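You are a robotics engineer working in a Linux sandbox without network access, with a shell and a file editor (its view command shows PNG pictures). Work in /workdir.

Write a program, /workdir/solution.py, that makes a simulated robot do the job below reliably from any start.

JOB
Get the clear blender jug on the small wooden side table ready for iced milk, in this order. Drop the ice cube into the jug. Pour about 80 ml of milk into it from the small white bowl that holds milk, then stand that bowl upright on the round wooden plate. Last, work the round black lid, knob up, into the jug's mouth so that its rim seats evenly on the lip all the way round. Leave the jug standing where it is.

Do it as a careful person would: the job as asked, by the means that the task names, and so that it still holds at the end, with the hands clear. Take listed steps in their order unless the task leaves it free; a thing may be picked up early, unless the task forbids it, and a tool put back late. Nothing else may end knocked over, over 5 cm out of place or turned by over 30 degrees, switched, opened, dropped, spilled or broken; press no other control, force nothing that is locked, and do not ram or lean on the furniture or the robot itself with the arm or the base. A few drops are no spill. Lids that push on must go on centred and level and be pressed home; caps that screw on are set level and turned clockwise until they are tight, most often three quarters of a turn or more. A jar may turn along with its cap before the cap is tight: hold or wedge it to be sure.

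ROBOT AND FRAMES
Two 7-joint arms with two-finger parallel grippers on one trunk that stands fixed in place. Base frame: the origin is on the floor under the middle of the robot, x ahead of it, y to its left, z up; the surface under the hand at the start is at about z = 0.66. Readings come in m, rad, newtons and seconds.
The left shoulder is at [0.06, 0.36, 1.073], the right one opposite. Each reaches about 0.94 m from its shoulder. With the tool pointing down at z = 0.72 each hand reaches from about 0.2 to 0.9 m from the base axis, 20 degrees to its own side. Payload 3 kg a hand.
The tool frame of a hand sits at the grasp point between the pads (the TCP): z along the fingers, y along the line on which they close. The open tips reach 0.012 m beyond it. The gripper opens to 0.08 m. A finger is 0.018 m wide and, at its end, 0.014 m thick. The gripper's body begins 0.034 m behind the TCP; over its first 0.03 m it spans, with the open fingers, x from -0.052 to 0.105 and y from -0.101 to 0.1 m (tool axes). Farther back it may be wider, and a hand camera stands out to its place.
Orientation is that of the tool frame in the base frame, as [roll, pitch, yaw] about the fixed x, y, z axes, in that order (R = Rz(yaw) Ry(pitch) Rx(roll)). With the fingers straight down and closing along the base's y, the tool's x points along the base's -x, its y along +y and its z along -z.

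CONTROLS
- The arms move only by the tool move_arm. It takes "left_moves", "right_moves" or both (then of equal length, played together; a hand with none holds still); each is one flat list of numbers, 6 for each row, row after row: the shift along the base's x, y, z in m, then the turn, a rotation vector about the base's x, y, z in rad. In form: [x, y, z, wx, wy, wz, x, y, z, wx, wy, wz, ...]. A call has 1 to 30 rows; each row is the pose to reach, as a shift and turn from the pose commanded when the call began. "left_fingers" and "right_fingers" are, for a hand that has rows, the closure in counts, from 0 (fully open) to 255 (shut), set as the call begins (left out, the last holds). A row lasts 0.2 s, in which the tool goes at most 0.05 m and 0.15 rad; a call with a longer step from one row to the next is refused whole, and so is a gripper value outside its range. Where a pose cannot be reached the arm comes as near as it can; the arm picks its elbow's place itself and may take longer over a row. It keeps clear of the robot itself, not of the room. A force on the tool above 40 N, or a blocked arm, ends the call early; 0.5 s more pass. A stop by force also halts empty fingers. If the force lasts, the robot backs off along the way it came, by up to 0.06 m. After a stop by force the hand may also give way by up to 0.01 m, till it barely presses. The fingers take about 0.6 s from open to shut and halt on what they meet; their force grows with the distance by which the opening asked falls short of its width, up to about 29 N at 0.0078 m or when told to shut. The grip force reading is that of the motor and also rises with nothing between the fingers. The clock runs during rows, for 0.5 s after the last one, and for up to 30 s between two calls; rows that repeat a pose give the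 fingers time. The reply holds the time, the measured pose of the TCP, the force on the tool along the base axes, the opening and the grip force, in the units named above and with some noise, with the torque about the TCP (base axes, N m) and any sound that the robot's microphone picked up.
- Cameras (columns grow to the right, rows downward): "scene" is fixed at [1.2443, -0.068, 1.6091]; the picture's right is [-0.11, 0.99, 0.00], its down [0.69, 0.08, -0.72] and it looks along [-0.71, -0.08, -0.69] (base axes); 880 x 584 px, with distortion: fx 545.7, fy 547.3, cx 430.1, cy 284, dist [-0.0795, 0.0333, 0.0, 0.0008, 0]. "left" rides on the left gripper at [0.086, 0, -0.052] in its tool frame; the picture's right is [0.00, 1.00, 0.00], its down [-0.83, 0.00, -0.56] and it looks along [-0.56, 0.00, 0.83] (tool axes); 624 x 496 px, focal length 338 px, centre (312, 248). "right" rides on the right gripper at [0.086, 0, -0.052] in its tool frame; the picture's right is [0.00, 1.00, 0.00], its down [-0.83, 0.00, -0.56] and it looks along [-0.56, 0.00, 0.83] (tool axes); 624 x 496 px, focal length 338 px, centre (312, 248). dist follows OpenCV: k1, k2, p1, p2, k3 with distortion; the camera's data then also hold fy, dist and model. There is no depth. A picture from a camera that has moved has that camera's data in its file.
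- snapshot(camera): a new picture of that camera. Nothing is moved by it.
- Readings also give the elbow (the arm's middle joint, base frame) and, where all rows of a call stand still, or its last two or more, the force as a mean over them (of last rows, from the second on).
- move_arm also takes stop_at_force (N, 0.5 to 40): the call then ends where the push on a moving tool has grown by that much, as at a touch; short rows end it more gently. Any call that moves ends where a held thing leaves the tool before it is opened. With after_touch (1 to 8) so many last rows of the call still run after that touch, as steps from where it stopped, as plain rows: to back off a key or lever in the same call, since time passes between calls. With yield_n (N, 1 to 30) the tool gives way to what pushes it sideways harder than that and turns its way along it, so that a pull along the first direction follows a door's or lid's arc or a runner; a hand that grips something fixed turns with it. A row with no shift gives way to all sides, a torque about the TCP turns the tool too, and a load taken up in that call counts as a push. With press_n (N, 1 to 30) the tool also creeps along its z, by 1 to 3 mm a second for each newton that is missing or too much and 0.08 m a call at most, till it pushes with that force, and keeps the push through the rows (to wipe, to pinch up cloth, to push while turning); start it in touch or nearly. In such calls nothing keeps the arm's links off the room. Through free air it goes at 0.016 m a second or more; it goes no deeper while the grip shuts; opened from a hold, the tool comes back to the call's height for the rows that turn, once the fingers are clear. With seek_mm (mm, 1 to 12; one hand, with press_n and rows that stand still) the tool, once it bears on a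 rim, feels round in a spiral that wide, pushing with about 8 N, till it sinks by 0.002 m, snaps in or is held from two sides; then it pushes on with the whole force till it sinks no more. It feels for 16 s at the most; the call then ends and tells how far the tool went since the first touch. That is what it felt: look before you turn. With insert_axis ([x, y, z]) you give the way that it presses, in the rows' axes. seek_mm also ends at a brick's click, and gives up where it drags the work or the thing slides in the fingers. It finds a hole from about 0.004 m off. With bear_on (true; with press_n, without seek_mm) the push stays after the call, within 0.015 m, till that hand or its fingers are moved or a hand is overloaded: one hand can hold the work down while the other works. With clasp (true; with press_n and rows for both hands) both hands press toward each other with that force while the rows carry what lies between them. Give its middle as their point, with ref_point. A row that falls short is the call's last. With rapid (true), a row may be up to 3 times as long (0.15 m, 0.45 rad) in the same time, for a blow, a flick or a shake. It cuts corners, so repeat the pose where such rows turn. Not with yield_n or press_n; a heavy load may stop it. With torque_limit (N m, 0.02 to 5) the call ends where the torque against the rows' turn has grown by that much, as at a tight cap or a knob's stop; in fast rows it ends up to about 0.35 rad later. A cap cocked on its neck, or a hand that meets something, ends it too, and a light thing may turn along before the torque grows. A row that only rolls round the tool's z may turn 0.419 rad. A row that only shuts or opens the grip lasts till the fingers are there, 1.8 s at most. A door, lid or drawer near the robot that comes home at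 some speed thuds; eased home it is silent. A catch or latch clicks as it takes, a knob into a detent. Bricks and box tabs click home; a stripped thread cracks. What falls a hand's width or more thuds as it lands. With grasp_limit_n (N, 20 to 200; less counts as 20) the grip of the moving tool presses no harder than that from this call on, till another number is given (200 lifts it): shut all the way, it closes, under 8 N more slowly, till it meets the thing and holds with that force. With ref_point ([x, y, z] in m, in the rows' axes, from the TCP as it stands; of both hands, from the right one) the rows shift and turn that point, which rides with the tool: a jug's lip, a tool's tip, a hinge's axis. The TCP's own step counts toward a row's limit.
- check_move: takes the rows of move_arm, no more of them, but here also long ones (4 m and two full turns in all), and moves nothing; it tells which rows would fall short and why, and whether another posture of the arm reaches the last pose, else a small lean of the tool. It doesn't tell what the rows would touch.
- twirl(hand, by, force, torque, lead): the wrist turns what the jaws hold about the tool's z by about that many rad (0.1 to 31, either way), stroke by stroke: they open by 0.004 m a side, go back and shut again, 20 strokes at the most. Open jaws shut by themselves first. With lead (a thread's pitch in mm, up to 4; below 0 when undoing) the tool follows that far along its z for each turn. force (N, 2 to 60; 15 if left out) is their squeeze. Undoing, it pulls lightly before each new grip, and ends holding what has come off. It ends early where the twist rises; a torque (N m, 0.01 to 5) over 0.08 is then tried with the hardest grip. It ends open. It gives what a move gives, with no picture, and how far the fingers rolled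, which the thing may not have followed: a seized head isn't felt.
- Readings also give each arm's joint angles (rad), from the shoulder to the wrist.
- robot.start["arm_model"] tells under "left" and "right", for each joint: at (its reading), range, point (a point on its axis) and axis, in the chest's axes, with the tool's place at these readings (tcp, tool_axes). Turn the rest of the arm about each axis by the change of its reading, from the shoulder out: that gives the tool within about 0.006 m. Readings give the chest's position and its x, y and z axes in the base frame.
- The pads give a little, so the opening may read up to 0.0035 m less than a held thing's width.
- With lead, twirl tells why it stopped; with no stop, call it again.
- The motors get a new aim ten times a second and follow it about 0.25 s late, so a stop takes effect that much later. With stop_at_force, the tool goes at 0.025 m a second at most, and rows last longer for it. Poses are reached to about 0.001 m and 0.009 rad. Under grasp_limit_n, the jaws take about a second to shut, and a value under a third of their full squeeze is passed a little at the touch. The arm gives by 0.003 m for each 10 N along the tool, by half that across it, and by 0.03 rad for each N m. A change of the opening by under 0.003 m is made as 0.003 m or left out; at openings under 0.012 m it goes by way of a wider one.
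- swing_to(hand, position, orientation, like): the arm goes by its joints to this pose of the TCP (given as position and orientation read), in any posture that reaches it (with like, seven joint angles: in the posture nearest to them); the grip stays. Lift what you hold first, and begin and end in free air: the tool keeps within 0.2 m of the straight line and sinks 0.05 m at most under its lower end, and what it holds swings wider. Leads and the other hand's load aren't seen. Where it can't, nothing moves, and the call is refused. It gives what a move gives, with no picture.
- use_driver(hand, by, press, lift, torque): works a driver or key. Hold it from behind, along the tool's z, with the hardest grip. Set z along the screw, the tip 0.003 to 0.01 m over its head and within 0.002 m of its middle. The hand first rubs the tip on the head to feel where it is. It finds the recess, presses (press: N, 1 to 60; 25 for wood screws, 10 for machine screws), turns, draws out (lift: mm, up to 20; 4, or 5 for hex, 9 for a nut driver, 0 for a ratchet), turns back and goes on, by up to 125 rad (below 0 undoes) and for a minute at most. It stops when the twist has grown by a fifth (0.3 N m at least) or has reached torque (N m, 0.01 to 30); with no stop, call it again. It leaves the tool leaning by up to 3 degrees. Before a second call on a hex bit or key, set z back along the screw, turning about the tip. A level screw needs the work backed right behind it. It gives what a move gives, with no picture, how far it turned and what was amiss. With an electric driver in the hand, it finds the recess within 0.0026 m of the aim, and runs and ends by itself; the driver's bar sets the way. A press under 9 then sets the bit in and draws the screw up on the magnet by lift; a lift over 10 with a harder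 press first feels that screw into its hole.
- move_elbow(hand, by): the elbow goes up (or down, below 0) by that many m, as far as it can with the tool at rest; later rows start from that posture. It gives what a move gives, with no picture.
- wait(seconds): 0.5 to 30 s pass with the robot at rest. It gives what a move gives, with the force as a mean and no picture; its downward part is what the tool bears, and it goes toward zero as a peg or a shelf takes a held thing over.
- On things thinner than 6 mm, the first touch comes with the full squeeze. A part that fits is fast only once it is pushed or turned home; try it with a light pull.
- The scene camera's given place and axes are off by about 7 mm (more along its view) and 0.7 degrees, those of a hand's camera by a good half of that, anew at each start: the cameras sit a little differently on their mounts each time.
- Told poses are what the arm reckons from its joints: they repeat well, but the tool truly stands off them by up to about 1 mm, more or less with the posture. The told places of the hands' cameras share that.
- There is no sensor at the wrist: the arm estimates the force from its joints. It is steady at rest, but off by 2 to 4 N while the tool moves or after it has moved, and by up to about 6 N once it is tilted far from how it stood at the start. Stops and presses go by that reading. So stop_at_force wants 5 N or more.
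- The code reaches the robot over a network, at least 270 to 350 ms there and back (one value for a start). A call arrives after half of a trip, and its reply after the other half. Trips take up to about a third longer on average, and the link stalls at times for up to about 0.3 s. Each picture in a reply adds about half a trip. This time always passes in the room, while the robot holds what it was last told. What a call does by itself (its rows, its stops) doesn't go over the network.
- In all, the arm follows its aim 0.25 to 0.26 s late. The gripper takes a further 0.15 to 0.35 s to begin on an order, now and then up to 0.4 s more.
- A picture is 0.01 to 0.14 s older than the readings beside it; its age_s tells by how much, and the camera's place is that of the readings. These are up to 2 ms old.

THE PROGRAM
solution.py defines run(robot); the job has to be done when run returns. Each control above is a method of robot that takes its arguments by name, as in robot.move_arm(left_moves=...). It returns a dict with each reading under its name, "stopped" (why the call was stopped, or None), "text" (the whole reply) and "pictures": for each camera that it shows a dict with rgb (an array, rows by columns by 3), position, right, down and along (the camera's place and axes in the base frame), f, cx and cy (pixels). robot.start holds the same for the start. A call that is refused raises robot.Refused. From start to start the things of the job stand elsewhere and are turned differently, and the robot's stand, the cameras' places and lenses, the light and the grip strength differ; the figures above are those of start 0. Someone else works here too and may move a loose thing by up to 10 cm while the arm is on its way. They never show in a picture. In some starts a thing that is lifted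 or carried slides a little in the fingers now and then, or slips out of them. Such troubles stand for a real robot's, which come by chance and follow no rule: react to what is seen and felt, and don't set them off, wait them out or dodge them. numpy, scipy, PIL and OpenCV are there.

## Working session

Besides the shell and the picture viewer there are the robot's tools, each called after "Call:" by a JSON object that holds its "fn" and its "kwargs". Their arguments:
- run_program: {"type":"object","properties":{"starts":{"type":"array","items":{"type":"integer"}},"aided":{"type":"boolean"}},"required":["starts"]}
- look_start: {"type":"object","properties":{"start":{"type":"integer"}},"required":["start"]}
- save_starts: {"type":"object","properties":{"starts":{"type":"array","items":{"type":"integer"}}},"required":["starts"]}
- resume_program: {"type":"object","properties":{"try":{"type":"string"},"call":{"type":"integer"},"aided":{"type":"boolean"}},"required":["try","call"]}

Start 0 reads:
clock: 0.0
left_position: [0.5978, 0.0955, 1.1646]
left_orientation: [-3.142, -0.002, -3.142]
left_contact_force: [0.0, 0.0, 0.0]
left_ft_torque: [0.0, 0.0, 0.0]
left_width: 0.08
left_grasp_force: 0.2
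left_joint angles: [0.372, 0.119, 0.091, 1.679, -0.01, 1.347, 0.464]
left_elbow: [0.168, 0.31, 1.3771]
right_position: [0.4843, -0.3629, 1.2054]
right_orientation: [3.141, 0.0, -3.141]
right_contact_force: [0.0, 0.0, 0.0]
right_ft_torque: [0.0, 0.0, 0.0]
right_width: 0.08
right_grasp_force: 0.1
right_joint angles: [0.024, -0.428, -0.026, 2.164, -0.01, 1.405, 0.002]
right_elbow: [0.0039, -0.363, 1.3951]
chest position: [0.0, -0.0001, 1.073]
chest axes: [[1.0, 0.0, 0.0], [0.0, 1.0, 0.0], [0.0, 0.0, 1.0]]
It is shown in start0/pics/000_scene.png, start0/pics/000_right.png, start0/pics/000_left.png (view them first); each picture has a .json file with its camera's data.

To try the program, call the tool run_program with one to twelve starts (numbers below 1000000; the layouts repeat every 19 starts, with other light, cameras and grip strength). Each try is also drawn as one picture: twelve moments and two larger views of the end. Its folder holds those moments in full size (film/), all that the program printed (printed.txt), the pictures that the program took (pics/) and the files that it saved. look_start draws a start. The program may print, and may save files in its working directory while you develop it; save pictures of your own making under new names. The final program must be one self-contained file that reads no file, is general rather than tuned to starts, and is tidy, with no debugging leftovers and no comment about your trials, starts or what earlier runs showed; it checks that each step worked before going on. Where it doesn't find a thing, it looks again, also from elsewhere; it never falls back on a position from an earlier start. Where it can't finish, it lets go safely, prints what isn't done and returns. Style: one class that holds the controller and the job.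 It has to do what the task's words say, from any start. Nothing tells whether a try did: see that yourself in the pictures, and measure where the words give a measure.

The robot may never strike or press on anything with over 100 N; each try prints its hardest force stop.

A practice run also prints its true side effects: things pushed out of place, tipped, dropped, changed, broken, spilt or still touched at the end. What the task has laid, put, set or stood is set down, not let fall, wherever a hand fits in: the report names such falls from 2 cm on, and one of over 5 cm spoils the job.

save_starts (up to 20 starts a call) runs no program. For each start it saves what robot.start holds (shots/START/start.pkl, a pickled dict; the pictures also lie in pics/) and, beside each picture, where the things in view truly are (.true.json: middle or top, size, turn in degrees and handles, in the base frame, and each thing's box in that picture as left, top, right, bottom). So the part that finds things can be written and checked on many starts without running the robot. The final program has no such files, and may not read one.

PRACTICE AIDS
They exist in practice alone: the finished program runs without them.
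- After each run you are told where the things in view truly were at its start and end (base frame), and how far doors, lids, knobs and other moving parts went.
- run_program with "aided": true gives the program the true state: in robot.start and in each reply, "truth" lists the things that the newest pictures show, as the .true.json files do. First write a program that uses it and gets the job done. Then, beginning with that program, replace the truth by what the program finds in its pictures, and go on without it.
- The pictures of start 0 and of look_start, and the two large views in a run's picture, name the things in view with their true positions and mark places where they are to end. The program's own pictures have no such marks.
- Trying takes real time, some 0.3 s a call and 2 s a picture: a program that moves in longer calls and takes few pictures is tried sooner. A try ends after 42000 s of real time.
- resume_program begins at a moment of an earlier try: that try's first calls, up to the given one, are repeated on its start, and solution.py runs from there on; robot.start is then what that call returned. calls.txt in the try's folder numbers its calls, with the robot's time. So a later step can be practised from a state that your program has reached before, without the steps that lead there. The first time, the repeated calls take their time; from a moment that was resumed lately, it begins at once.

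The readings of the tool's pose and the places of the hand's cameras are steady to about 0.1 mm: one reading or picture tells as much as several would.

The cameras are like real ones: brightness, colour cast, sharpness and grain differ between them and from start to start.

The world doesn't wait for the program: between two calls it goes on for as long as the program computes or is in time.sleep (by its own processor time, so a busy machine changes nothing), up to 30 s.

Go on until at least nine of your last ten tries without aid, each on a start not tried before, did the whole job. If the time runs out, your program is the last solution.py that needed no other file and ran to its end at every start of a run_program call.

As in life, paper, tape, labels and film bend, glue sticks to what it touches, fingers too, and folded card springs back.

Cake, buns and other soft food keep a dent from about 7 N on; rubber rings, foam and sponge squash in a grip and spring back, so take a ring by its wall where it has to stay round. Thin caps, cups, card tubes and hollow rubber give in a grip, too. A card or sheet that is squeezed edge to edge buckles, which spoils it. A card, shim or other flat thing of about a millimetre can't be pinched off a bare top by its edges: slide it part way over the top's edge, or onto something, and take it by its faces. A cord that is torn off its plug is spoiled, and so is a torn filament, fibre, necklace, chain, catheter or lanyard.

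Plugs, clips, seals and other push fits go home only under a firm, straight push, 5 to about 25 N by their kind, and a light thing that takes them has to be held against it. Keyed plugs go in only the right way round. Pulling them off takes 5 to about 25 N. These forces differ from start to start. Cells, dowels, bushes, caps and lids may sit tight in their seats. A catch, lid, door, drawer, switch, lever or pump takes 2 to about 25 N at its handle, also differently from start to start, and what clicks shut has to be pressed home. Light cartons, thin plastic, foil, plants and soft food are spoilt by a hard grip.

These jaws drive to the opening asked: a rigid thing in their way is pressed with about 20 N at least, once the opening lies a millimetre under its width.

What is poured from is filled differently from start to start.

```bash
cd /workdir; ls -laR . | head -50; cat start0/pics/*.json; nproc; free -g; python3 -c "import cv2, scipy, numpy; print(cv2.__version__, scipy.__version__, numpy.__version__)"
```

```text
.:
total 16
drwxr-xr-x  4 agent agent 4096 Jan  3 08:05 .
drwxr-xr-x 22 root  root  4096 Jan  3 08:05 ..
drwxr-xr-x  2 agent agent 4096 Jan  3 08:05 pics
drwxr-xr-x  3 agent agent 4096 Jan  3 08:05 start0

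./pics:
total 8
drwxr-xr-x 2 agent agent 4096 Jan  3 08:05 .
drwxr-xr-x 4 agent agent 4096 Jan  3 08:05 ..

./start0:
total 12
drwxr-xr-x 3 agent agent 4096 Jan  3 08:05 .
drwxr-xr-x 4 agent agent 4096 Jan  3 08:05 ..
drwxr-xr-x 2 agent agent 4096 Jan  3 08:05 pics

./start0/pics:
total 1556
drwxr-xr-x 2 agent agent   4096 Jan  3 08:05 .
drwxr-xr-x 3 agent agent   4096 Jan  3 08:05 ..
-rw-r--r-- 1 agent agent    193 Jan  1  1970 000_left.json
-rw-r--r-- 1 agent agent 481331 Jan  1  1970 000_left.png
-rw-r--r-- 1 agent agent    195 Jan  1  1970 000_right.json
-rw-r--r-- 1 agent agent 372532 Jan  1  1970 000_right.png
-rw-r--r-- 1 agent agent    272 Jan  1  1970 000_scene.json
-rw-r--r-- 1 agent agent 716610 Jan  1  1970 000_scene.png
{"position": [0.5117, 0.0961, 1.2166], "right": [0.0001, 1.0, -0.0], "down": [0.8273, -0.0001, 0.5618], "along": [0.5617, -0.0001, -0.8273], "f": 337.9, "cx": 312.0, "cy": 248.0, "age_s": 0.12}{"position": [0.3988, -0.3622, 1.2573], "right": [0.0002, 1.0, -0.0002], "down": [0.8263, -0.0, 0.5633], "along": [0.5633, -0.0002, -0.8263], "f": 337.9, "cx": 312.0, "cy": 248.0, "age_s": 0.118}{"position": [1.2443, -0.068, 1.6091], "right": [-0.1145, 0.9934, 0.0], "down": [0.6896, 0.0795, -0.7198], "along": [-0.715, -0.0824, -0.6942], "f": 545.7, "cx": 430.1, "cy": 284.0, "fy": 547.3, "dist": [-0.0795, 0.0333, 0.0, 0.0008, 0], "model": "radial", "age_s": 0.119}2
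               total        used        free      shared  buff/cache   available
Mem:               3           0           3           0           0           3
Swap:              0           0           0
4.12.0 1.16.1 2.3.5
```

View /workdir/start0/pics/000_scene.png

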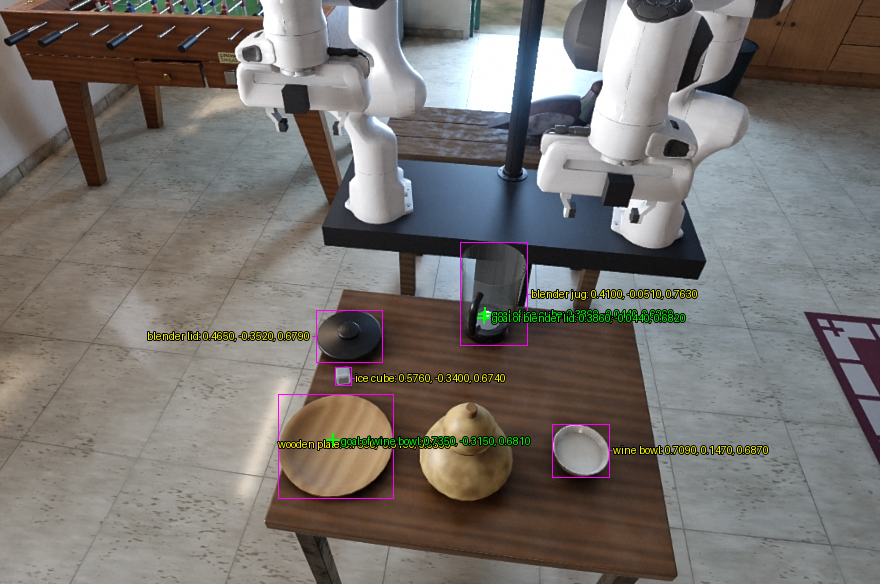

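View /workdir/start0/pics/000_left.png

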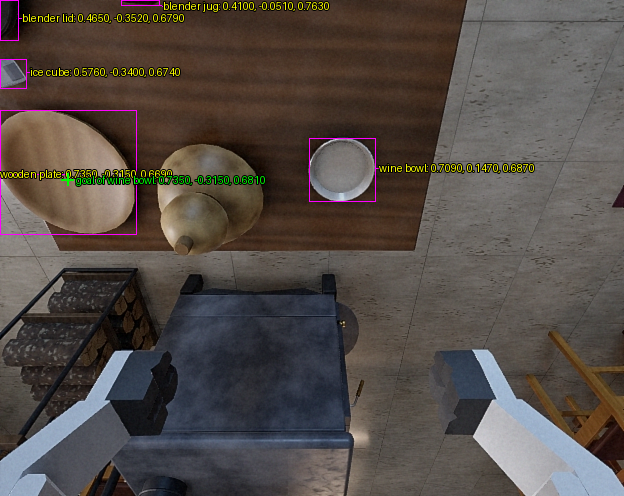

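View /workdir/start0/pics/000_right.png

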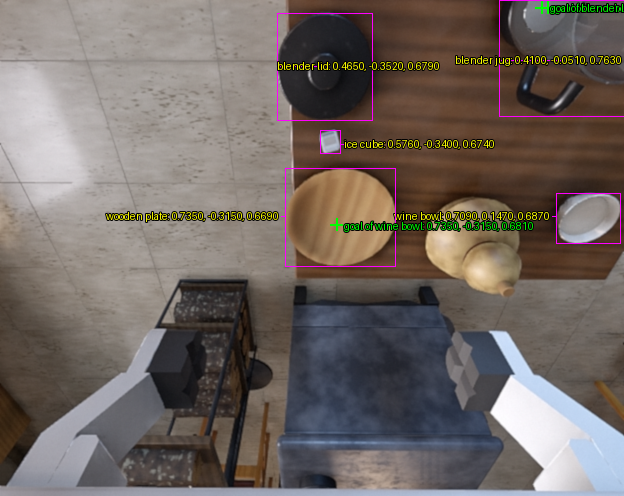

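Call:
{"fn": "save_starts", "kwargs": {"starts": [0,1,2,3,4,5,6,7,8,9,10,11,12,13,14,15,16,17,18]}}

```text
shots/0: start.pkl, pics/000_scene.true.json, pics/000_right.true.json, pics/000_left.true.json
shots/1: start.pkl, pics/000_scene.true.json, pics/000_right.true.json, pics/000_left.true.json
shots/2: start.pkl, pics/000_scene.true.json, pics/000_right.true.json, pics/000_left.true.json
shots/3: start.pkl, pics/000_scene.true.json, pics/000_right.true.json, pics/000_left.true.json
shots/4: start.pkl, pics/000_scene.true.json, pics/000_right.true.json, pics/000_left.true.json
shots/5: start.pkl, pics/000_scene.true.json, pics/000_right.true.json, pics/000_left.true.json
shots/6: start.pkl, pics/000_scene.true.json, pics/000_right.true.json, pics/000_left.true.json
shots/7: start.pkl, pics/000_scene.true.json, pics/000_right.true.json, pics/000_left.true.json
shots/8: start.pkl, pics/000_scene.true.json, pics/000_right.true.json, pics/000_left.true.json
shots/9: start.pkl, pics/000_scene.true.json, pics/000_right.true.json, pics/000_left.true.json
shots/10: start.pkl, pics/000_scene.true.json, pics/000_right.true.json, pics/000_left.true.json
shots/11: start.pkl, pics/000_scene.true.json, pics/000_right.true.json, pics/000_left.true.json
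shots/12: start.pkl, pics/000_scene.true.json, pics/000_right.true.json, pics/000_left.true.json
shots/13: start.pkl, pics/000_scene.true.json, pics/000_right.true.json, pics/000_left.true.json
shots/14: start.pkl, pics/000_scene.true.json, pics/000_right.true.json, pics/000_left.true.json
shots/15: start.pkl, pics/000_scene.true.json, pics/000_right.true.json, pics/000_left.true.json
shots/16: start.pkl, pics/000_scene.true.json, pics/000_right.true.json, pics/000_left.true.json
shots/17: start.pkl, pics/000_scene.true.json, pics/000_right.true.json, pics/000_left.true.json
shots/18: start.pkl, pics/000_scene.true.json, pics/000_right.true.json, pics/000_left.true.json
```

```bash
cd /workdir; ls shots/0/pics; cat shots/0/pics/000_scene.true.json; echo; python3 -c "
import pickle
d=pickle.load(open('shots/0/start.pkl','rb'))
for k,v in d.items():
    if k=='pictures':
        for c,p in v.items(): print(c,{a:(b if a!='rgb' else b.shape) for a,b in p.items()})
    else: print(k,v)
"; pip list 2>/dev/null
```

```text
000_left.json
000_left.png
000_left.true.json
000_right.json
000_right.png
000_right.true.json
000_scene.json
000_scene.png
000_scene.true.json
{"time_s": 0.0, "things": [{"name": "ice cube", "centre": [0.576, -0.34, 0.674], "size": [0.03, 0.03, 0.028], "yaw": 16.0, "tilt": 0, "foot_top_z": [0.66, 0.688], "box": [335, 367, 351, 385]}, {"name": "blender jug", "centre": [0.41, -0.051, 0.763], "size": [0.19, 0.136, 0.205], "yaw": -17.0, "tilt": 0, "foot_top_z": [0.66, 0.865], "handles": [[0.489, -0.076, 0.787]], "box": [460, 242, 527, 345]}, {"name": "wine bowl", "centre": [0.709, 0.147, 0.687], "size": [0.104, 0.104, 0.053], "yaw": -43.0, "tilt": 0, "foot_top_z": [0.66, 0.713], "box": [552, 424, 609, 477]}, {"name": "wooden plate", "centre": [0.735, -0.315, 0.669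], "size": [0.22, 0.22, 0.018], "yaw": -10.0, "tilt": 0, "foot_top_z": [0.66, 0.678], "box": [278, 394, 393, 498]}, {"name": "blender lid", "centre": [0.465, -0.352, 0.679], "size": [0.148, 0.144, 0.039], "yaw": 86.0, "tilt": 0, "foot_top_z": [0.66, 0.699], "handles": [[0.465, -0.352, 0.693]], "box": [316, 310, 382, 362]}]}
stopped None
text clock: 0.0
left_position: [0.5978, 0.0955, 1.1646]
left_orientation: [-3.142, -0.002, -3.142]
left_contact_force: [0.0, 0.0, 0.0]
left_ft_torque: [0.0, 0.0, 0.0]
left_width: 0.08
left_grasp_force: 0.2
left_joint angles: [0.372, 0.119, 0.091, 1.679, -0.01, 1.347, 0.464]
left_elbow: [0.168, 0.31, 1.3771]
right_position: [0.4843, -0.3629, 1.2054]
right_orientation: [3.141, 0.0, -3.141]
right_contact_force: [0.0, 0.0, 0.0]
right_ft_torque: [0.0, 0.0, 0.0]
right_width: 0.08
right_grasp_force: 0.1
right_joint angles: [0.024, -0.428, -0.026, 2.164, -0.01, 1.405, 0.002]
right_elbow: [0.0039, -0.363, 1.3951]
chest position: [0.0, -0.0001, 1.073]
chest axes: [[1.0, 0.0, 0.0], [0.0, 1.0, 0.0], [0.0, 0.0, 1.0]]
clock 0.0
left_position [0.5978, 0.0955, 1.1646]
left_orientation [-3.142, -0.002, -3.142]
left_contact_force [0.0, 0.0, 0.0]
left_ft_torque [0.0, 0.0, 0.0]
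left_width 0.08
left_grasp_force 0.2
left_joint angles [0.372, 0.119, 0.091, 1.679, -0.01, 1.347, 0.464]
left_elbow [0.168, 0.31, 1.3771]
right_position [0.4843, -0.3629, 1.2054]
right_orientation [3.141, 0.0, -3.141]
right_contact_force [0.0, 0.0, 0.0]
right_ft_torque [0.0, 0.0, 0.0]
right_width 0.08
right_grasp_force 0.1
right_joint angles [0.024, -0.428, -0.026, 2.164, -0.01, 1.405, 0.002]
right_elbow [0.0039, -0.363, 1.3951]
chest position [0.0, -0.0001, 1.073]
chest axes [[1.0, 0.0, 0.0], [0.0, 1.0, 0.0], [0.0, 0.0, 1.0]]
scene {'position': array([ 1.2443, -0.068 ,  1.6091]), 'right': array([-0.1145,  0.9934,  0.    ]), 'down': array([ 0.6896,  0.0795, -0.7198]), 'along': array([-0.715 , -0.0824, -0.6942]), 'f': 545.7, 'cx': 430.1, 'cy': 284.0, 'fy': 547.3, 'dist': array([-0.0795,  0.0333,  0.    ,  0.0008,  0.    ]), 'model': 'radial', 'age_s': 0.119, 'rgb': (584, 880, 3)}
right {'position': array([ 0.3988, -0.3622,  1.2573]), 'right': array([ 2.e-04,  1.e+00, -2.e-04]), 'down': array([ 0.8263, -0.    ,  0.5633]), 'along': array([ 5.633e-01, -2.000e-04, -8.263e-01]), 'f': 337.9, 'cx': 312.0, 'cy': 248.0, 'age_s': 0.118, 'rgb': (496, 624, 3)}
left {'position': array([0.5117, 0.0961, 1.2166]), 'right': array([ 1.e-04,  1.e+00, -0.e+00]), 'down': array([ 8.273e-01, -1.000e-04,  5.618e-01]), 'along': array([ 5.617e-01, -1.000e-04, -8.273e-01]), 'f': 337.9, 'cx': 312.0, 'cy': 248.0, 'age_s': 0.12, 'rgb': (496, 624, 3)}
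arm_model {'left': {'at': [0.37106, 0.11798, 0.09146, 1.67866, -0.01065, 1.34705, 0.46461], 'range': [[-2.86234, 2.86234], [-1.72788, 1.72788], [-2.86234, 2.86234], [0.10472, 3.03687], [-2.86234, 2.86234], [-0.57596, 3.12414], [-3.64774, 2.07694]], 'point': [[0.06, 0.36, 0.0], [0.06, 0.36, 0.0], [0.0946, 0.3465, 0.3138], [0.1679, 0.3099, 0.3041], [0.5195, 0.1348, 0.2988], [0.5195, 0.1348, 0.2988], [0.598, 0.0955, 0.1916]], 'axis': [[0.0, 0.0, -1.0], [0.3627, 0.9319, 0.0], [-0.1096, 0.0427, -0.9931], [0.4456, 0.8951, -0.0107], [-0.8715, 0.4365, 0.2234], [0.4478, 0.8941, -0.0004], [0.0015, -0.0004, 1.0]], 'slides': [False, False, False, False, False, False, False], 'tcp': [0.5978, 0.0955, 0.0916], 'tool_axes': [[-1.0, -0.0003, 0.0015], [-0.0003, 1.0, 0.0004], [-0.0015, 0.0004, -1.0]]}, 'right': {'at': [0.02443, -0.42761, -0.02566, 2.16421, -0.01047, 1.40429, 0.00244], 'range': [[-2.86234, 2.86234], [-1.72788, 1.72788], [-2.86234, 2.86234], [0.10472, 3.03687], [-2.86234, 2.86234], [-0.57596, 3.12414], [-3.64774, 2.07694]], 'point': [[0.06, -0.36, 0.0], [0.06, -0.36, 0.0], [-0.071, -0.3632, 0.2875], [0.0041, -0.3635, 0.3217], [0.3964, -0.3633, 0.3397], [0.3964, -0.3633, 0.3397], [0.4845, -0.363, 0.2327]], 'axis': [[0.0, 0.0, 1.0], [-0.0244, 0.9997, 0.0], [-0.4146, -0.0101, 0.91], [-0.001, 0.9999, 0.0107], [0.9863, 0.0028, -0.1652], [-0.0028, 1.0, 0.0004], [0.0006, 0.0004, -1.0]], 'slides': [False, False, False, False, False, False, False], 'tcp': [0.4846, -0.3629, 0.1327], 'tool_axes': [[-1.0, -0.0003, -0.0006], [-0.0003, 1.0, 0.0004], [0.0006, 0.0004, -1.0]]}}
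```

```bash
cd /workdir; mkdir -p v; python3 -c "
import cv2,numpy as np
for k in range(4):
    ims=[]
    for s in range(k*6,min(k*6+6,19)):
        im=cv2.imread(f'shots/{s}/pics/000_scene.png'); cv2.putText(im,str(s),(10,30),0,1,(0,0,255),2); ims.append(cv2.resize(im,(880,584)))
    while len(ims)<6: ims.append(ims[0]*0)
    cv2.imwrite(f'v/m{k}.png',np.vstack([np.hstack(ims[i:i+2]) for i in (0,2,4)]))
"
```

```text
(no output)
```

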